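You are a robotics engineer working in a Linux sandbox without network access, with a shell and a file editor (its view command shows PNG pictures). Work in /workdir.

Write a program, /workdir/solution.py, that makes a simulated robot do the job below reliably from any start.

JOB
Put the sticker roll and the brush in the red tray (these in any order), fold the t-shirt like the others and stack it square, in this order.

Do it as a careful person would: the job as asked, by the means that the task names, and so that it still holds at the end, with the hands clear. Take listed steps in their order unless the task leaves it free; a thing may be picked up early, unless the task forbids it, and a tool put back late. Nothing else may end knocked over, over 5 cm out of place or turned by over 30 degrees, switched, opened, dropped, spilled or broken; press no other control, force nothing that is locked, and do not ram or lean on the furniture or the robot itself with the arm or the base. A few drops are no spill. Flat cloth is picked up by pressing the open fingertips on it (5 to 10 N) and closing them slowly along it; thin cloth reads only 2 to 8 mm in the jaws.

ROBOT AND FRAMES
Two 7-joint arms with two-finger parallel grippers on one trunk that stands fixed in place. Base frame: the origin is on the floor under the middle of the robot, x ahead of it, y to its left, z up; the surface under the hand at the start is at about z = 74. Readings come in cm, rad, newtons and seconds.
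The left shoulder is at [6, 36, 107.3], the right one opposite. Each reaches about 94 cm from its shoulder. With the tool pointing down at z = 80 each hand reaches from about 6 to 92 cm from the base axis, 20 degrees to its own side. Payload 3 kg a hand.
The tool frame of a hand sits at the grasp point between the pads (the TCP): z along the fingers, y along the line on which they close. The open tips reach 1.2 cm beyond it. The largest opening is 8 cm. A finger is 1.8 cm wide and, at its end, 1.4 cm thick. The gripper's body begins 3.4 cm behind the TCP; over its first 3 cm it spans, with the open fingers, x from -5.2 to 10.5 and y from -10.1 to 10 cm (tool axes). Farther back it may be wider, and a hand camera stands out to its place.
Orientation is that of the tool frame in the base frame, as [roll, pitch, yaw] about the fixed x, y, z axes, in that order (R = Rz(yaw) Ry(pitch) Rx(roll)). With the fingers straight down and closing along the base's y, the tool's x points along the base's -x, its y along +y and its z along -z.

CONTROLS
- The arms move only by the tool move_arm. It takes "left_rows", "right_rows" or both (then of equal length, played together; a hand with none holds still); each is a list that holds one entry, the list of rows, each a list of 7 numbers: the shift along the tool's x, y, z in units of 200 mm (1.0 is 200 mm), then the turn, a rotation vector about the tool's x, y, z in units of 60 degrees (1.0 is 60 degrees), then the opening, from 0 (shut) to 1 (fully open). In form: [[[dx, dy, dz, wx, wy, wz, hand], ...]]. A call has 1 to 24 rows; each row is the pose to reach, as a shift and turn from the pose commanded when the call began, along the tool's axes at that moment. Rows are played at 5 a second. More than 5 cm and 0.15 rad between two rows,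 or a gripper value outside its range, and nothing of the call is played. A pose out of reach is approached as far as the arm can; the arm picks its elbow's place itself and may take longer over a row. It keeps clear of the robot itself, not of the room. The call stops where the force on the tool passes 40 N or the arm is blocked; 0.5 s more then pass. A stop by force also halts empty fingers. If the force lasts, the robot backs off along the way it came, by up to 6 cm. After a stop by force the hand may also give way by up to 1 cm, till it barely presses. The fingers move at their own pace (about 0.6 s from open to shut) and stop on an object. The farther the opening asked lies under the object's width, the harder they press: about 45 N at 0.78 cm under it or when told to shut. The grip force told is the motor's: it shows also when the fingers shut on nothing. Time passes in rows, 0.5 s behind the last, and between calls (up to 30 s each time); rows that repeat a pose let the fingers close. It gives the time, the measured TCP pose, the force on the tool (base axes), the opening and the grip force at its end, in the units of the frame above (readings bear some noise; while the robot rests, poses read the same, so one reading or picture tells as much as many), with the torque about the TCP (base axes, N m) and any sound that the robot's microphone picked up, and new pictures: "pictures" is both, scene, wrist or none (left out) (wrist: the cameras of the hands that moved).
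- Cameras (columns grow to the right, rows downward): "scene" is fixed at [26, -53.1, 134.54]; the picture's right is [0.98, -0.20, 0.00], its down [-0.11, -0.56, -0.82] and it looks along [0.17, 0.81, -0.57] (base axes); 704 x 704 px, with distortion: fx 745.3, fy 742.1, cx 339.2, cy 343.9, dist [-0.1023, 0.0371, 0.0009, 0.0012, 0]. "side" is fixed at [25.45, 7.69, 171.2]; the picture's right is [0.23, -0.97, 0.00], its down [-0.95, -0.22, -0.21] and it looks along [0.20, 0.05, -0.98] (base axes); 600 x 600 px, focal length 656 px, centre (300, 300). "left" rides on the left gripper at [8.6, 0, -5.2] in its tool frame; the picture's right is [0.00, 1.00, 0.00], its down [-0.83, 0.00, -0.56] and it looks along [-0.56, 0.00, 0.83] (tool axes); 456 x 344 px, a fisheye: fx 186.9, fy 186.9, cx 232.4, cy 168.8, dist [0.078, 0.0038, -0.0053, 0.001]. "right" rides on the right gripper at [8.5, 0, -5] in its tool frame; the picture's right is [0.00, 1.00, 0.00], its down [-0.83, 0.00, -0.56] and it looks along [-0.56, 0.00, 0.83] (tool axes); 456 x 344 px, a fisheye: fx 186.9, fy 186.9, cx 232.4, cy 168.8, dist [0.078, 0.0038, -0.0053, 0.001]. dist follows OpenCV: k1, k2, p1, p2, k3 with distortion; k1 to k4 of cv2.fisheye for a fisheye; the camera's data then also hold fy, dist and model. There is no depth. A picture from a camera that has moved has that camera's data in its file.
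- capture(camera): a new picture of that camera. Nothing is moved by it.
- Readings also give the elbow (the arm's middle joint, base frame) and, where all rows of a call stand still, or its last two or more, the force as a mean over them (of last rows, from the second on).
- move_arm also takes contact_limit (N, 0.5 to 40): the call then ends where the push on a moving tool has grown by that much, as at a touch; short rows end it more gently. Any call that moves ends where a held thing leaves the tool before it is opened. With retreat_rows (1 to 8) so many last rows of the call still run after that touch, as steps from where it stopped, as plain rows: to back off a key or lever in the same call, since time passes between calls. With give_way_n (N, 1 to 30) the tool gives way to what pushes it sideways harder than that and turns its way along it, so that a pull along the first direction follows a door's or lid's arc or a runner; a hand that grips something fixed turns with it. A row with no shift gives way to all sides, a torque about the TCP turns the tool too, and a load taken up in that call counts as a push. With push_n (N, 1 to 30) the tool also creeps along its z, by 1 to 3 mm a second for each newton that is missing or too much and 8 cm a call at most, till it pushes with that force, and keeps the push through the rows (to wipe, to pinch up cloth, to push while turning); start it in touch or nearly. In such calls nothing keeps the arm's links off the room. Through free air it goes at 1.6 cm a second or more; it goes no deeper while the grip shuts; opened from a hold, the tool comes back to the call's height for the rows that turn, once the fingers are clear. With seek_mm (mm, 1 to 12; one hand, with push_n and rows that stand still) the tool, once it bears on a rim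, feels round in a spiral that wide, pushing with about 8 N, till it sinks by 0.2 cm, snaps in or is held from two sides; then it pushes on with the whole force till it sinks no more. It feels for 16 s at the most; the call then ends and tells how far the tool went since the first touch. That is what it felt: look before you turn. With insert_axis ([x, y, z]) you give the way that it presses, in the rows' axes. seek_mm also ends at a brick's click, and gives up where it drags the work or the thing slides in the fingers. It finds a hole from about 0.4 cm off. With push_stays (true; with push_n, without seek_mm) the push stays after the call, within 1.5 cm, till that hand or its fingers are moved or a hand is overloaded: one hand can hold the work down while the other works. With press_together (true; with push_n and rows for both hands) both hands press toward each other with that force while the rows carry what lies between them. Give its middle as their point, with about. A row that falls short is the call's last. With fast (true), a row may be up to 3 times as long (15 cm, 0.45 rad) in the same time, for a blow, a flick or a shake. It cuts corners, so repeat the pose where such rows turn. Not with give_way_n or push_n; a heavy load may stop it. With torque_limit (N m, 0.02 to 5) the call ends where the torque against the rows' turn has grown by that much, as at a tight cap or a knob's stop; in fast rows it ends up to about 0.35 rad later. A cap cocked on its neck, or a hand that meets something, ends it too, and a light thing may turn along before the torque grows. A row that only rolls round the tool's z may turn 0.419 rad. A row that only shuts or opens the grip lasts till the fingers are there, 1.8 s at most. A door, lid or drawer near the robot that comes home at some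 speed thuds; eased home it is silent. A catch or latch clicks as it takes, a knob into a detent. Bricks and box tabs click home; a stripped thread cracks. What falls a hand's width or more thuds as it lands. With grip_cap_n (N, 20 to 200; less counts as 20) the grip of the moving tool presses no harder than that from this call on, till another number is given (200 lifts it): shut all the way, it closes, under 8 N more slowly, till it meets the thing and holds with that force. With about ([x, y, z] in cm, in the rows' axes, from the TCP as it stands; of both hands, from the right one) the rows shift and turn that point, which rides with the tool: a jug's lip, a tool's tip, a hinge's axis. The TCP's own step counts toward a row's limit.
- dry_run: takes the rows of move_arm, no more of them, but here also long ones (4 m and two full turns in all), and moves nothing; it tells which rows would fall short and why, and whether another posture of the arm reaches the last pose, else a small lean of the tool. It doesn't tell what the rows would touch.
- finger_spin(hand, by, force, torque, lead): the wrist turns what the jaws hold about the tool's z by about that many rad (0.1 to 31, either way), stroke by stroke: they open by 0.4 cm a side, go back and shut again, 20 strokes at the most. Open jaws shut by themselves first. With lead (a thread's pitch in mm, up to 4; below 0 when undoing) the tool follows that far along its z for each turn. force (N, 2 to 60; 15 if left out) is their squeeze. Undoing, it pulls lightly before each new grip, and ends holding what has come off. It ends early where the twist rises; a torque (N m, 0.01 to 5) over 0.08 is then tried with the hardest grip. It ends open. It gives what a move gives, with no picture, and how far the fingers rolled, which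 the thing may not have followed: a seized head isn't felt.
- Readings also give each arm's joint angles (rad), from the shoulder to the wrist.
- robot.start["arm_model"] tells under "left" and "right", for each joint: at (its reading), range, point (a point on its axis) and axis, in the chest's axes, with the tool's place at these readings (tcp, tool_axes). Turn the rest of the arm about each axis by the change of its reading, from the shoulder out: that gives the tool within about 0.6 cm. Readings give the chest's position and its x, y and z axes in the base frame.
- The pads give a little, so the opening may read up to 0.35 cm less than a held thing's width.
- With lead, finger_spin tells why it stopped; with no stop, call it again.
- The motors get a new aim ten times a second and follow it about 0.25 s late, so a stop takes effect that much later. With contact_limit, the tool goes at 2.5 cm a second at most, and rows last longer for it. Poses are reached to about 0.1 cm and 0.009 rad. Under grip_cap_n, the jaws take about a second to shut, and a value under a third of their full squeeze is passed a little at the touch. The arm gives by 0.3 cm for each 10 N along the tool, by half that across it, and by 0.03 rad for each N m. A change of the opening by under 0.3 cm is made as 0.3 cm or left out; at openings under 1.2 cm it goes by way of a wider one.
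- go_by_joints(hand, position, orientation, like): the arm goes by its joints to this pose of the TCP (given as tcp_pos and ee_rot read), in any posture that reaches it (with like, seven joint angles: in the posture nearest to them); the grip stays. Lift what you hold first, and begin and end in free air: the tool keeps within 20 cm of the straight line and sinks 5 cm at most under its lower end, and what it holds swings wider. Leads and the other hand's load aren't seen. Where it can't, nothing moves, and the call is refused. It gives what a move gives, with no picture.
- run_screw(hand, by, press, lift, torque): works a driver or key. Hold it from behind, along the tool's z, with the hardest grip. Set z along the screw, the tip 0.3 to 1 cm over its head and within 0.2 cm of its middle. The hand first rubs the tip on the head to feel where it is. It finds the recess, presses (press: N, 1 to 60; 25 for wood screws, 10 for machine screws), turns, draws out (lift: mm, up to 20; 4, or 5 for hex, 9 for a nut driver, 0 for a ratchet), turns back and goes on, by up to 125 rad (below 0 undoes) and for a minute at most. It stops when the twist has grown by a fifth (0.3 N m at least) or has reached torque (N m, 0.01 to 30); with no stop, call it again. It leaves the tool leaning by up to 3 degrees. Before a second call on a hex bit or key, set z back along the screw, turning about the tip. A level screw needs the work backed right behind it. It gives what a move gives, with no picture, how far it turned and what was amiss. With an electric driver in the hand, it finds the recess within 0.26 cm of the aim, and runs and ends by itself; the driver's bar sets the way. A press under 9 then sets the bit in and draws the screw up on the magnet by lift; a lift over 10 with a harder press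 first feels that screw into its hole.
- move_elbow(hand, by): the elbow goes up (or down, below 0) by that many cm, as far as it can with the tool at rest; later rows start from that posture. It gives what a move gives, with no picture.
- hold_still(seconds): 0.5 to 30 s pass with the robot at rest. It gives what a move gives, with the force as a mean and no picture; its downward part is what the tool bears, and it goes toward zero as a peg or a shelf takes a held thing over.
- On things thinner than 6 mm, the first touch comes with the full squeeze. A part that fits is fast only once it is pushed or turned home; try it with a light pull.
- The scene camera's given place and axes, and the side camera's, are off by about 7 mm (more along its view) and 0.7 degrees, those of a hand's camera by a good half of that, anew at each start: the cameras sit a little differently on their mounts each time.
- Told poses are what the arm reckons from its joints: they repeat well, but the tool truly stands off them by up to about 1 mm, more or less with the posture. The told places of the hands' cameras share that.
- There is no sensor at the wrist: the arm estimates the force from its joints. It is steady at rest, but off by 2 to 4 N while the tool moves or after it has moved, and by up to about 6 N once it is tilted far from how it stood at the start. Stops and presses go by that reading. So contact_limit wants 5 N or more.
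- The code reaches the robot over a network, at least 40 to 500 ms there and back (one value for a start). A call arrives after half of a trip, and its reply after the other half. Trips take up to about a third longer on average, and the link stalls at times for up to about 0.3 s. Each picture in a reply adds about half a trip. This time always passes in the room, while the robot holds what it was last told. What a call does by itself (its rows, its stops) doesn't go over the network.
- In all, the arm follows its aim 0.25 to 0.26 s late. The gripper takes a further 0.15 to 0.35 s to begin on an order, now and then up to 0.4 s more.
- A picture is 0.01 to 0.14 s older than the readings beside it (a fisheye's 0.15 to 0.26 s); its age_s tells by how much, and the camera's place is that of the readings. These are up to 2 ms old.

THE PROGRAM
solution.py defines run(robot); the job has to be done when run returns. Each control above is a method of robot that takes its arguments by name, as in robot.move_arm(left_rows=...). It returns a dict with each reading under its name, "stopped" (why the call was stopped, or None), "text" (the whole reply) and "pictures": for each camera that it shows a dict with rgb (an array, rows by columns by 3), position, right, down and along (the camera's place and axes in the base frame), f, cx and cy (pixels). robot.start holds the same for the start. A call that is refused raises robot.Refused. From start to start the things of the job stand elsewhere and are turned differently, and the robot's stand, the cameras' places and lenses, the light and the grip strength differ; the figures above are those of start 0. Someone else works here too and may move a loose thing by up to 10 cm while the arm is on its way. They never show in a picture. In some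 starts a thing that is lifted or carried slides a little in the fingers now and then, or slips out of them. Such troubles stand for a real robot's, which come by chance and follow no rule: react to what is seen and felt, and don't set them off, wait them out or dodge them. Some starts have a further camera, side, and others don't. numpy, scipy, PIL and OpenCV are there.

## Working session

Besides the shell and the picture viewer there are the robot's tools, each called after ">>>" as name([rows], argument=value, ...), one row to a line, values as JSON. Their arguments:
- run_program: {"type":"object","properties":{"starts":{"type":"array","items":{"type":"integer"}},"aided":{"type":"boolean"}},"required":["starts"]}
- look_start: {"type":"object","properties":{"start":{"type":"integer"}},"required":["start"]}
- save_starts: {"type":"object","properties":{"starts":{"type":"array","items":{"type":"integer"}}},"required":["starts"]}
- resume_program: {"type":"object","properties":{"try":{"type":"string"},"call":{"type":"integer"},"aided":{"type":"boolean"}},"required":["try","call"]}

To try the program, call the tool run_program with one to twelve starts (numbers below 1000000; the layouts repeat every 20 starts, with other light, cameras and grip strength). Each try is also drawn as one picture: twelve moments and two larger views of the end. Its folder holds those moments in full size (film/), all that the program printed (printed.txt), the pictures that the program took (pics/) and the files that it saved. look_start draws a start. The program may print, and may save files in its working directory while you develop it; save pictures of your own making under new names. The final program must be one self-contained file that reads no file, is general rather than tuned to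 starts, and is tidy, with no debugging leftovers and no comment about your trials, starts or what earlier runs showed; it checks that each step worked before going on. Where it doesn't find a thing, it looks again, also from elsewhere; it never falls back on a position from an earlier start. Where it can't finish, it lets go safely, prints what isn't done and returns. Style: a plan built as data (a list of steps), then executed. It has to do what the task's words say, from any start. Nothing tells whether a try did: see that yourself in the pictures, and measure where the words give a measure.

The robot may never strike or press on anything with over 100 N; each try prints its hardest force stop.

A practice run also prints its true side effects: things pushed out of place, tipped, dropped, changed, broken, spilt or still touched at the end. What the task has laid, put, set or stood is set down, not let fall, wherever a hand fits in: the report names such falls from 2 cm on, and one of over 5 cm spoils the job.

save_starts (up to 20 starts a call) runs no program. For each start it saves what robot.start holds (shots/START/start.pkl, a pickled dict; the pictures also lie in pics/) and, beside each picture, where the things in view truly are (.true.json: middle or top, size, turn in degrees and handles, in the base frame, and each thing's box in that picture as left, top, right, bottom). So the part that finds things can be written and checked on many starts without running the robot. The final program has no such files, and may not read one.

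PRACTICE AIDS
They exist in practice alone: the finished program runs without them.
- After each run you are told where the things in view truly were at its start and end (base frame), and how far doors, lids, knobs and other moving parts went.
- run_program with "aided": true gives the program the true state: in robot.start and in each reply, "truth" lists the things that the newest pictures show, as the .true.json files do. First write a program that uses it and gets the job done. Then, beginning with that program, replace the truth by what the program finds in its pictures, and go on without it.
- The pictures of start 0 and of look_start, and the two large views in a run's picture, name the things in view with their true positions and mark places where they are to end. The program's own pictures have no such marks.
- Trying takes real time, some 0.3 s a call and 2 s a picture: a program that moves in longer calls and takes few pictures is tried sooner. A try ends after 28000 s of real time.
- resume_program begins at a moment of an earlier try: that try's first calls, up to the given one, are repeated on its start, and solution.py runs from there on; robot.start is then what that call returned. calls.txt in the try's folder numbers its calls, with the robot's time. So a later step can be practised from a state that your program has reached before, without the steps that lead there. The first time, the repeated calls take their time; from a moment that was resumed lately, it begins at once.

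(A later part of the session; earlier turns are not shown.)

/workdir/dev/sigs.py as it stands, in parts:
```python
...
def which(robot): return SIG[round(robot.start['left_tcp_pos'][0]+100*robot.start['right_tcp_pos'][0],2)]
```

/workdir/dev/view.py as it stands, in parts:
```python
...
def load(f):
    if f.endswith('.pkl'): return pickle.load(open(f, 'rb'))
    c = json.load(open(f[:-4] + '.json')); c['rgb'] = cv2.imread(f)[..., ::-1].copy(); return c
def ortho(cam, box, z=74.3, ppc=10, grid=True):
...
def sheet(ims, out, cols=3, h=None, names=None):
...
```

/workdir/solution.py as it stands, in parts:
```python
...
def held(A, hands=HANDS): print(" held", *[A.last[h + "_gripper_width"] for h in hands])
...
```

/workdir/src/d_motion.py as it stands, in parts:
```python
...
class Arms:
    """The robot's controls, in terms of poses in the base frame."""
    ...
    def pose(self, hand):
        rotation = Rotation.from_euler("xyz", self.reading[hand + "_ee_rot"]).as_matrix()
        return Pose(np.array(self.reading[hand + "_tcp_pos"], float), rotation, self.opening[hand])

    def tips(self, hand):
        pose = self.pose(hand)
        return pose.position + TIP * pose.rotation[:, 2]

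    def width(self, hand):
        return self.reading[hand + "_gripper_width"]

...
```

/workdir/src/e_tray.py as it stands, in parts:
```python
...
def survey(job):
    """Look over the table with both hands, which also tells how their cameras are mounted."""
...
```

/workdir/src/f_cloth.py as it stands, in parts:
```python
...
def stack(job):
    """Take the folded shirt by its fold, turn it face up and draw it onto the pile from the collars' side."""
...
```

View /workdir/v/a.jpg

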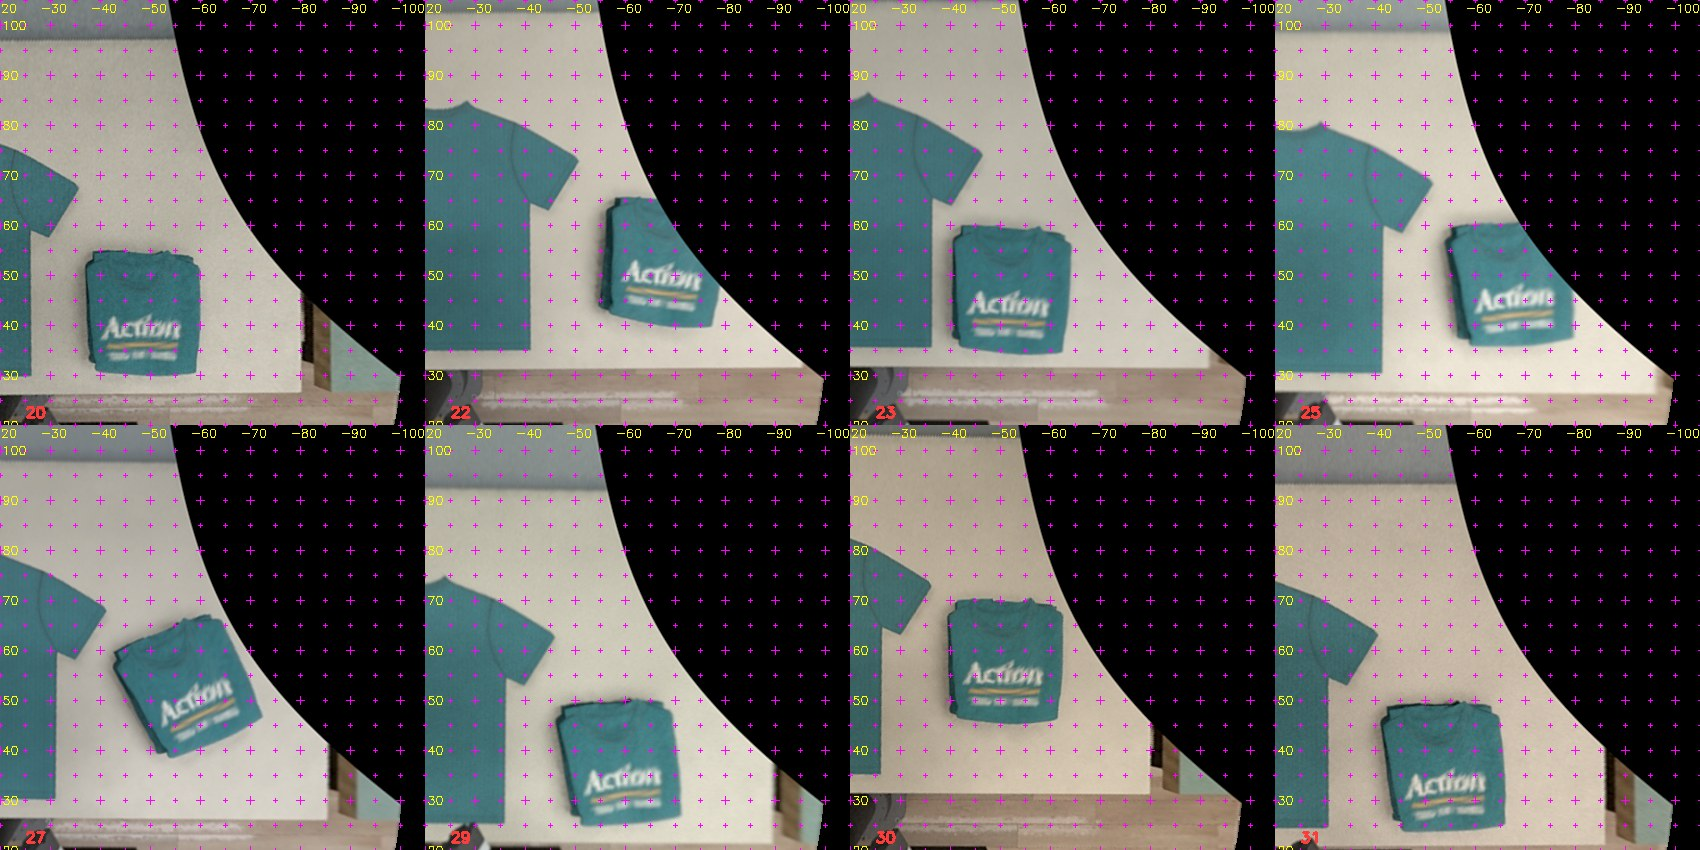

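```bash
cd /workdir; python3 - <<'E'
import sys,glob; sys.path.insert(0,'/workdir/dev')
from view import *
ims=[];names=[]
for r in sorted(glob.glob('/workdir/runs/010*'))[:8]:
    c=load(r+'/R1.pkl'); ims.append(ortho(c,(20,105,-105,-20),z=74,ppc=5)); names.append(r[-2:])
sheet(ims,'/workdir/v/a.jpg',4,None,names)
E
grep -h -o "magazine[^}]*}" -r shots/*/pics/*.true.json | head -3; grep -rl magazine runs/*/ | head
```

```text
(no output)
```

View /workdir/v/a.jpg

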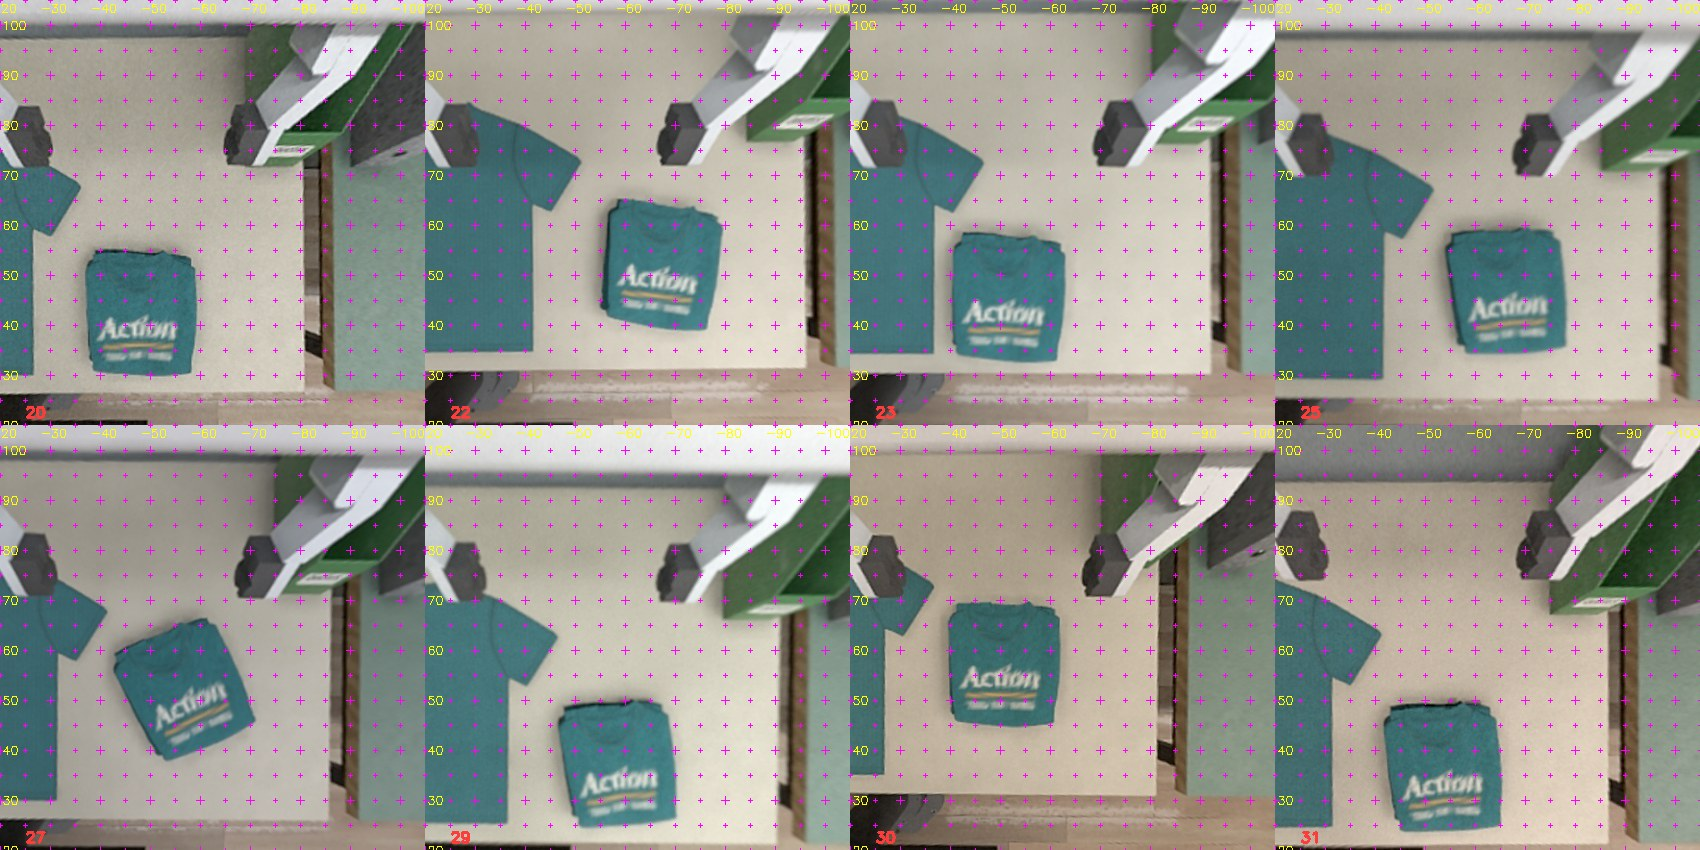

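```bash
cd /workdir; cat > dev/fake2.py <<'E'
"""Kinematic stand-in with flat drawn pictures: catches crashes and refused rows before a real try."""
import sys, pickle, glob, json, numpy as np, cv2
from scipy.spatial.transform import Rotation as Rot
sys.path.insert(0, '/workdir/dev')
def truth(s):
    T = {}
    for f in glob.glob(f'/workdir/shots/{s % 20}/pics/*.true.json'):
        for o in json.load(open(f))['things']:
            if 'centre' in o: T[o['name']] = o
    return T
def place(pts, c, a):
    a = np.radians(a); return np.array(c[:2]) + np.array(pts, float) @ [[np.cos(a), np.sin(a)], [-np.sin(a), np.cos(a)]]
def rect(l, w, u=0): return [(u - l / 2, -w / 2), (u + l / 2, -w / 2), (u + l / 2, w / 2), (u - l / 2, w / 2)]
def disc(r): return [(r * np.cos(a), r * np.sin(a)) for a in np.linspace(0, 6.28, 30)]
HALF = [(0, 18.2), (29, 18.2), (28.2, 21.7), (38.5, 28), (46, 15), (50.3, 6), (48.4, 0)]
FOLD = lambda v: [(0, v), (48, v), (50.3, 6), (48.4, 0)]
TEAL = (50, 115, 120)
class Fake:
    class Refused(Exception): pass
    def __init__(s, start):
        s.start = pickle.load(open(f'/workdir/shots/{start % 20}/start.pkl', 'rb')); s.st = dict(s.start); T = truth(start); s.T = T
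        s.obj = {n: [np.array(T[k]['centre'][:2]), T[k]['yaw']] for n, k in (('roll', 'sticker roll'), ('brush', 'brush'), ('tray', 'red tray'))}
        s.x0, s.y0 = T['teal t-shirt']['corners'][0][0], T['teal t-shirt']['centre'][1]; s.stage = 0; s.held = {}; s.log = []
        s.pile = [np.array([s.x0 + 15, s.y0 - 40]), 10]; s.cam = s.start['pictures']['left']; c = s.cam
        u, v = np.meshgrid(np.arange(456), np.arange(344)); a, b = (u - c['cx']) / c['f'], (v - c['cy']) / c['fy']; r = np.hypot(a, b) + 1e-9
        t = np.linspace(0, 1.5, 500); th = np.interp(r, t * np.polyval([*c['dist'][3::-1], 1], t * t), t)
        s.rays = np.stack([np.sin(th) * a / r, np.sin(th) * b / r, np.cos(th)], -1); s.hang = False
    def layers(s):
        Y = s.y0 if s.stage == 0 else (s.y0 + np.clip(-14 - s.y0, 4, 12) if s.y0 < -14.5 else s.y0)
        l, r = (HALF if s.stage == 0 else FOLD(10.5)), (HALF if s.stage < 2 else FOLD(10.3))
        L = [(74, place(rect(20, 32), (s.x0 + 56, s.y0 + 52), 4), (30, 30, 30))]
        if s.stage < 3:
            pts = np.array(l + [(u, -v) for u, v in r[::-1]])
            if s.hang: pts = np.array(rect(25, 20.8, 17 if s.x0 > 26 else 25))
            L.append((74.3, place(pts, (s.x0, Y), 0), TEAL))
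        if s.stage == 3: L.append((75, place(rect(25, 20.8), (s.x0 + 18, Y), 0), TEAL))
        L += [(77.8, place(p, *s.pile), c) for p, c in ((rect(23, 20), TEAL), (rect(3, 14, -3), (200, 200, 195)), (rect(0.8, 13, -6), (210, 160, 80)))]
        L += [(77, place(rect(17, 12), *s.obj['tray']), (190, 60, 60)), (75.8, place(rect(8.5, 3.4), *s.obj['brush']), (160, 115, 75)),
              (77, place(disc(2.6), *s.obj['roll']), (220, 220, 215)), (77, place(disc(1.2), *s.obj['roll']), (60, 50, 40))]
        return L
    def capture(s, camera):
        R = Rot.from_euler('xyz', s.st[camera + '_ee_rot']).as_matrix(); p = np.array(s.st[camera + '_tcp_pos']) + R @ [8.5, 0, -5]
        ax = np.array([[0, 1, 0], [-0.829, 0, -0.559], [-0.559, 0, 0.829]]) @ R.T; d = s.rays @ ax; im = np.full((344, 456, 3), (185, 180, 165), 'u1')
        s.hang = len(s.held) == 2
        for z, poly, col in s.layers():
            q = p[:2] + d[..., :2] * ((z - p[2]) / np.minimum(d[..., 2], -1e-3))[..., None]; lo = poly.min(0) - 1
            m = np.zeros(tuple(((poly.max(0) + 1 - lo) * 10).astype(int)[::-1]), 'u1'); cv2.fillPoly(m, [np.round((poly - lo) * 10).astype('i4')], 1)
            q = ((q - lo) * 10).astype('f4'); im[cv2.remap(m, q[..., 0], q[..., 1], cv2.INTER_NEAREST) > 0] = col
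        s.st['time_s'] += 0.5
        return dict(s.st, pictures={camera: dict(s.cam, rgb=im, position=p.tolist(), right=ax[0].tolist(), down=ax[1].tolist(), along=ax[2].tolist())})
    def move_arm(s, **kw):
        json.dumps(kw); n = set(); cloth = any(v[0] == 'cloth' for v in s.held.values())
        for h in ('left', 'right'):
            if h + '_rows' not in kw: continue
            rows = np.array(kw[h + '_rows'][0]); assert 1 <= len(rows) <= 24; n.add(len(rows))
            full = np.vstack([np.zeros(7), rows]); assert rows[:, 6].min() >= 0 and rows[:, 6].max() <= 1
            assert np.linalg.norm(np.diff(full[:, :3], axis=0), axis=1).max() * 20 <= 5, 'step'
            r = Rot.from_rotvec(full[:, 3:6] * np.pi / 3); assert (r[:-1].inv() * r[1:]).magnitude().max() <= 0.15, 'turn'
            R = Rot.from_euler('xyz', s.st[h + '_ee_rot']); P = np.array(s.st[h + '_tcp_pos']) + R.apply(rows[:, :3] * 20); p = P[-1]
            s.log += [(h, *q, *(R * r[k + 1]).as_quat(), rows[k, 6]) for k, q in enumerate(P)]
            s.st[h + '_tcp_pos'] = list(np.round(p, 2)); R = R * r[-1]; s.st[h + '_ee_rot'] = list(R.as_euler('xyz')); w = rows[-1, 6] * 8
            yaw = np.degrees(np.arctan2(*R.as_matrix()[1::-1, 1])) - 90
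            if h not in s.held and w < 0.1:
                s.held[h] = ('cloth', 0.4)
                for k, size in (('roll', 5.2), ('brush', 3.4)):
                    if np.linalg.norm(s.obj[k][0] - p[:2]) < 3: s.held[h] = (k, size, place([s.obj[k][0] - p[:2]], (0, 0), -yaw)[0][0])
            if h in s.held:
                k = s.held[h]
                if k[0] != 'cloth': s.obj[k[0]] = [place([(k[2], 0)], p, yaw)[0], yaw]
                if w > k[1]: del s.held[h]
                w = max(w, k[1])
            s.st[h + '_gripper_width'] = w
        if cloth and not s.held: s.stage += 1
        assert len(n) == 1
        s.st['time_s'] += n.pop() / 5 + 0.8
        return dict(s.st, stopped=None, text='')
if __name__ == '__main__':
    g = {}; exec(open('/workdir/solution.py').read(), g)
    for k in map(int, sys.argv[1:]):
        f = Fake(k); g['run'](f); t = f.obj['tray']
        print('==', k, 'time %.0f' % f.st['time_s'], [(n, place([f.obj[n][0] - t[0]], (0, 0), -t[1])[0].round(1).tolist(), round(f.obj[n][1] - t[1])) for n in ('roll', 'brush')])
        pickle.dump(f.log, open('/tmp/w/log.pkl', 'wb'))
E
cat > build.sh <<'E'
#!/bin/bash
cd /workdir; cat src/[a-g]_*.py "$@" > solution.py
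E
chmod +x build.sh; ./build.sh; time python3 dev/fake2.py 0 3 13
```

```text
folded [47.9 -7.9] -0.0 [25.2 21. ]
pile [ 44.9 -48. ] 9.7 [23.5 20.5]
over [-0.4 -0.4] [-0.4 -0.3] print (array([-5.7,  0.1]), 0.2)
Done
== 0 time 190 [('roll', [-4.1, -0.0], 30), ('brush', [3.1, 0.1], 90)]
folded [ 52.9 -14. ] 0.0 [25.2 21. ]
pile [ 49.9 -58. ] 9.9 [23.6 20.4]
over [-0.4 -0.3] [-0.4 -0.4] print (array([-5.7, -0. ]), 0.1)
Done
== 3 time 194 [('roll', [-4.0, 0.0], 30), ('brush', [3.1, -0.1], 90)]
folded [ 42.9 -13. ] 180.0 [25.2 20.8]
pile [ 39.9 -53. ] 10.0 [23.5 20.5]
over [-0.3 -0.3] [-0.4 -0.3] print (array([-5.7,  0. ]), 0.0)
Done
== 13 time 187 [('roll', [-2.8, 0.1], 30), ('brush', [3.0, 0.0], 90)]
real	0m21.400s
user	0m20.472s
sys	0m0.962s
```

```bash
cd /workdir; head -c 700 dev/sigs.py; echo; head -2 runs/010_start20/printed.txt runs/010_start23/printed.txt; cat > dev/hook.py <<'E'

# ---- development hooks
import pickle, inspect
_picture, _play, _count = Arms.picture, Arms.play, [0]
def _pic(self, hand):
    p = _picture(self, hand); names = [f.function for f in inspect.stack()[1:8]]
    tag = next((n for n in names if n not in ("look", "see_cloth", "see_shirt", "<listcomp>")), "x")
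    _count[0] += 1; pickle.dump(p, open("p%02d_%s.pkl" % (_count[0], tag), "wb")); return p
def _pl(self, poses, **options):
    r = _play(self, poses, **options)
    miss = max(np.linalg.norm(self.pose(h).position - w[-1].position) for h, w in poses.items())
    if (r and "contact_limit" not in options) or (miss > 1.0 and not r and "push_n" not in options):
        print("SHORT", self.reading["time_s"], r, inspect.stack()[2].function, [(h[0], self.pose(h).position.round().tolist(), w[-1].position.round().tolist()) for h, w in poses.items()])
    if "contact_limit" in options and r: print("touch %.1f" % self.tips(list(poses)[0])[2], end="; ")
    return r
Arms.picture, Arms.play = _pic, _pl
_carry = carry_cloth
def carry_cloth(arms, ways, step=3.0):
    w = [arms.width(h) for h in ways]; _carry(arms, ways, step)
    print("w", *["%.2f>%.2f" % (a, arms.width(h)) for a, h in zip(w, ways)], "F%.0f" % max(np.linalg.norm(arms.reading[h + "_contact_force"]) for h in ways), end="; ")
_run = run
def run(robot):
    globals().update(VAR.get(which(robot), {})); _run(robot)
E
cat > dev/var.py <<'E'
VAR = {1: dict(SPREAD=.8), 2: dict(TRAIL=6), 3: dict(RUN_IN=12, SPREAD=.3), 7: dict(TRAIL=6, RUN_IN=20, SPREAD=.8), 10: dict(SPREAD=.8), 16: dict(TRAIL=6),
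       12: dict(TRAIL=6, SPREAD=.3), 14: dict(LIFT={False: 16.0}), 13: dict(TRAIL=6, RUN_IN=20, SPREAD=0)}
E
./build.sh dev/sigs.py dev/var.py dev/hook.py; mkdir -p /tmp/w/r; cd /tmp/w/r; python3 /workdir/dev/fake2.py 1 7 12 14 10 9; ls | head -40
```

```text
SIG = {5522.73: 0, 6402.4: 1, 6107.42: 2, 5404.76: 3, 5202.22: 4, 4726.83: 5, 5710.3: 6, 6122.41: 7, 6600.22: 8, 6773.48: 9, 6092.97: 10, 5385.3: 11, 6166.54: 12, 5477.52: 13, 5250.9: 14, 5232.51: 15, 6001.53: 16, 6431.44: 17, 5517.83: 18, 4842.7: 19}
def which(robot): return SIG[round(robot.start['left_tcp_pos'][0]+100*robot.start['right_tcp_pos'][0],2)]

==> runs/010_start20/printed.txt <==
[45.17, 30.52, 107.88] [68.27, -3.99, 98.36] [3.14 0.   3.14] [-3.14  0.    3.14]

==> runs/010_start23/printed.txt <==
[51.48, 20.21, 100.12] [61.02, -28.74, 101.04] [-3.14 -0.    3.14] [-3.14  0.    3.14]
w 0.40>0.40 0.40>0.40 F0; w 0.40>0.40 0.40>0.40 F0; w 0.40>0.40 0.40>0.40 F0; w 0.40>0.40 0.40>0.40 F0; folded [ 53. -14.] 0.0 [25.2 21. ]
pile [ 49.9 -63. ] 9.9 [23.5 20.5]
w 0.40>0.40 F0; over [-0.4 -0.3] [-0.4 -0.3] print (array([-5.7, -0. ]), 0.1)
Done
== 1 time 192 [('roll', [-4.0, 0.1], 30), ('brush', [3.1, 0.0], 90)]
w 0.40>0.40 0.40>0.40 F0; w 0.40>0.40 0.40>0.40 F0; w 0.40>0.40 0.40>0.40 F0; w 0.40>0.40 0.40>0.40 F0; folded [ 47.9 -13. ] 0.0 [25.2 20.8]
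pile [ 44.9 -53. ] 9.9 [23.5 20.5]
w 0.40>0.40 F0; over [-0.4 -0.3] [-0.4 -0.3] print (array([-5.7,  0. ]), -0.0)
Done
== 7 time 191 [('roll', [2.5, -0.0], 30), ('brush', [-3.1, -0.0], 90)]
w 0.40>0.40 0.40>0.40 F0; w 0.40>0.40 0.40>0.40 F0; w 0.40>0.40 0.40>0.40 F0; w 0.40>0.40 0.40>0.40 F0; folded [ 42.8 -14. ] 180.0 [25.2 21. ]
pile [ 39.9 -63. ] 10.0 [23.5 20.5]
w 0.40>0.40 F0; over [-0.4 -0.3] [-0.4 -0.3] print (array([-5.7,  0. ]), -0.1)
Done
== 12 time 191 [('roll', [-4.0, 0.2], 30), ('brush', [3.1, 0.0], 90)]
w 0.40>0.40 0.40>0.40 F0; w 0.40>0.40 0.40>0.40 F0; w 0.40>0.40 0.40>0.40 F0; w 0.40>0.40 0.40>0.40 F0; folded [ 42.8 -14. ] 180.0 [25.2 21. ]
pile [ 39.9 -63. ] 10.0 [23.5 20.5]
w 0.40>0.40 F0; over [-0.4 -0.3] [-0.4 -0.3] print (array([-5.7,  0. ]), -0.1)
Done
== 14 time 189 [('roll', [-3.5, 0.0], 150), ('brush', [2.8, 0.1], 90)]
w 0.40>0.40 0.40>0.40 F0; w 0.40>0.40 0.40>0.40 F0; w 0.40>0.40 0.40>0.40 F0; w 0.40>0.40 0.40>0.40 F0; folded [52.9 -8.1] 0.0 [25.2 20.8]
pile [ 49.9 -48. ] 10.1 [23.5 20.5]
p01_survey.pkl
p02_survey.pkl
p03_survey.pkl
p04_survey.pkl
p05_survey.pkl
p06_survey.pkl
p07_locate.pkl
p08_locate.pkl
p09_pick_up.pkl
p100_locate.pkl
p101_pick_up.pkl
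p102_locate.pkl
p103_locate.pkl
p104_locate.pkl
p105_locate.pkl
p106_pick_up.pkl
p107_locate.pkl
p108_locate.pkl
p109_fold_side.pkl
p10_locate.pkl
p110_fold_side.pkl
p111_fold_in_half.pkl
p112_fold_in_half.pkl
p113_stack.pkl
p114_see_pile.pkl
p11_locate.pkl
p12_locate.pkl
p13_locate.pkl
p14_pick_up.pkl
p15_locate.pkl
p16_locate.pkl
p17_fold_side.pkl
p18_fold_side.pkl
p19_fold_in_half.pkl
p20_fold_in_half.pkl
p21_stack.pkl
p22_see_pile.pkl
p23_square_up.pkl
p24_survey.pkl
p25_survey.pklTraceback (most recent call last):
  File "/workdir/dev/fake2.py", line 80, in <module>
    f = Fake(k); g['run'](f); t = f.obj['tray']
                 ~~~~~~~~^^^
  File "<string>", line 1025, in run
  File "<string>", line 990, in run
  File "<string>", line 914, in stack
KeyError: True
```

```bash
cd /workdir; python3 - <<'E'
import sys; sys.path.insert(0,'dev')
from fake2 import truth
L=[]
for s in range(20):
    T=truth(s); sh=T['teal t-shirt']; L.append([sh['corners'][0][0],sh['centre'][1],*T['sticker roll']['centre'][:2],*T['brush']['centre'][:2]])
open('dev/sigs.py','w').write('LAYOUTS = np.array(%s)\n'%L+'''def which(job):
    p = [job.places[n].origin if n in job.places else [np.nan] * 2 for n in ("roll", "brush")]
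    return int(np.nansum((LAYOUTS - np.r_[job.shirt.origin, p[0], p[1]]) ** 2 * [5, 5, 1, 1, 1, 1], axis=1).argmin())
''')
s=open('dev/hook.py').read(); s=s[:s.index('_run = run')]+'''def _survey(job):
    survey(job); globals().update(VAR.get(which(job), {})); print("layout", which(job), VAR.get(which(job), {}))
PLAN[0] = PLAN[0]._replace(action=_survey)
'''
open('dev/hook.py','w').write(s)
E
sed -i 's/{False: 16.0}/{False: 16.0, True: 16.0}/' dev/var.py; ./build.sh dev/sigs.py dev/var.py dev/hook.py; cd /tmp/w/r; rm -f *.pkl; python3 /workdir/dev/fake2.py 14 9; wc -l /workdir/src/*
```

```text
layout 14 {'LIFT': {False: 16.0, True: 16.0}}
w 0.40>0.40 0.40>0.40 F0; w 0.40>0.40 0.40>0.40 F0; w 0.40>0.40 0.40>0.40 F0; w 0.40>0.40 0.40>0.40 F0; folded [ 42.8 -14. ] 180.0 [25.2 21. ]
pile [ 39.9 -63. ] 10.0 [23.5 20.5]
w 0.40>0.40 F0; over [-0.4 -0.3] [-0.4 -0.3] print (array([-5.7,  0. ]), -0.1)
Done
== 14 time 190 [('roll', [-3.5, 0.0], 150), ('brush', [2.8, 0.1], 90)]
layout 9 {}
w 0.40>0.40 0.40>0.40 F0; w 0.40>0.40 0.40>0.40 F0; w 0.40>0.40 0.40>0.40 F0; w 0.40>0.40 0.40>0.40 F0; folded [ 42.8 -13.9] 180.0 [25.2 21. ]
pile [ 39.9 -58. ] 9.8 [23.5 20.4]
w 0.40>0.40 F0; over [-0.4 -0.3] [-0.3 -0.3] print (array([-5.7,  0. ]), 0.1)
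Done
== 9 time 187 [('roll', [-2.6, 0.0], 30), ('brush', [3.1, -0.1], 90)]
   99 /workdir/src/a_geometry.py
  170 /workdir/src/b_vision.py
   72 /workdir/src/c_cloth_vision.py
  144 /workdir/src/d_motion.py
  212 /workdir/src/e_tray.py
  245 /workdir/src/f_cloth.py
   56 /workdir/src/g_plan.py
  998 total
```

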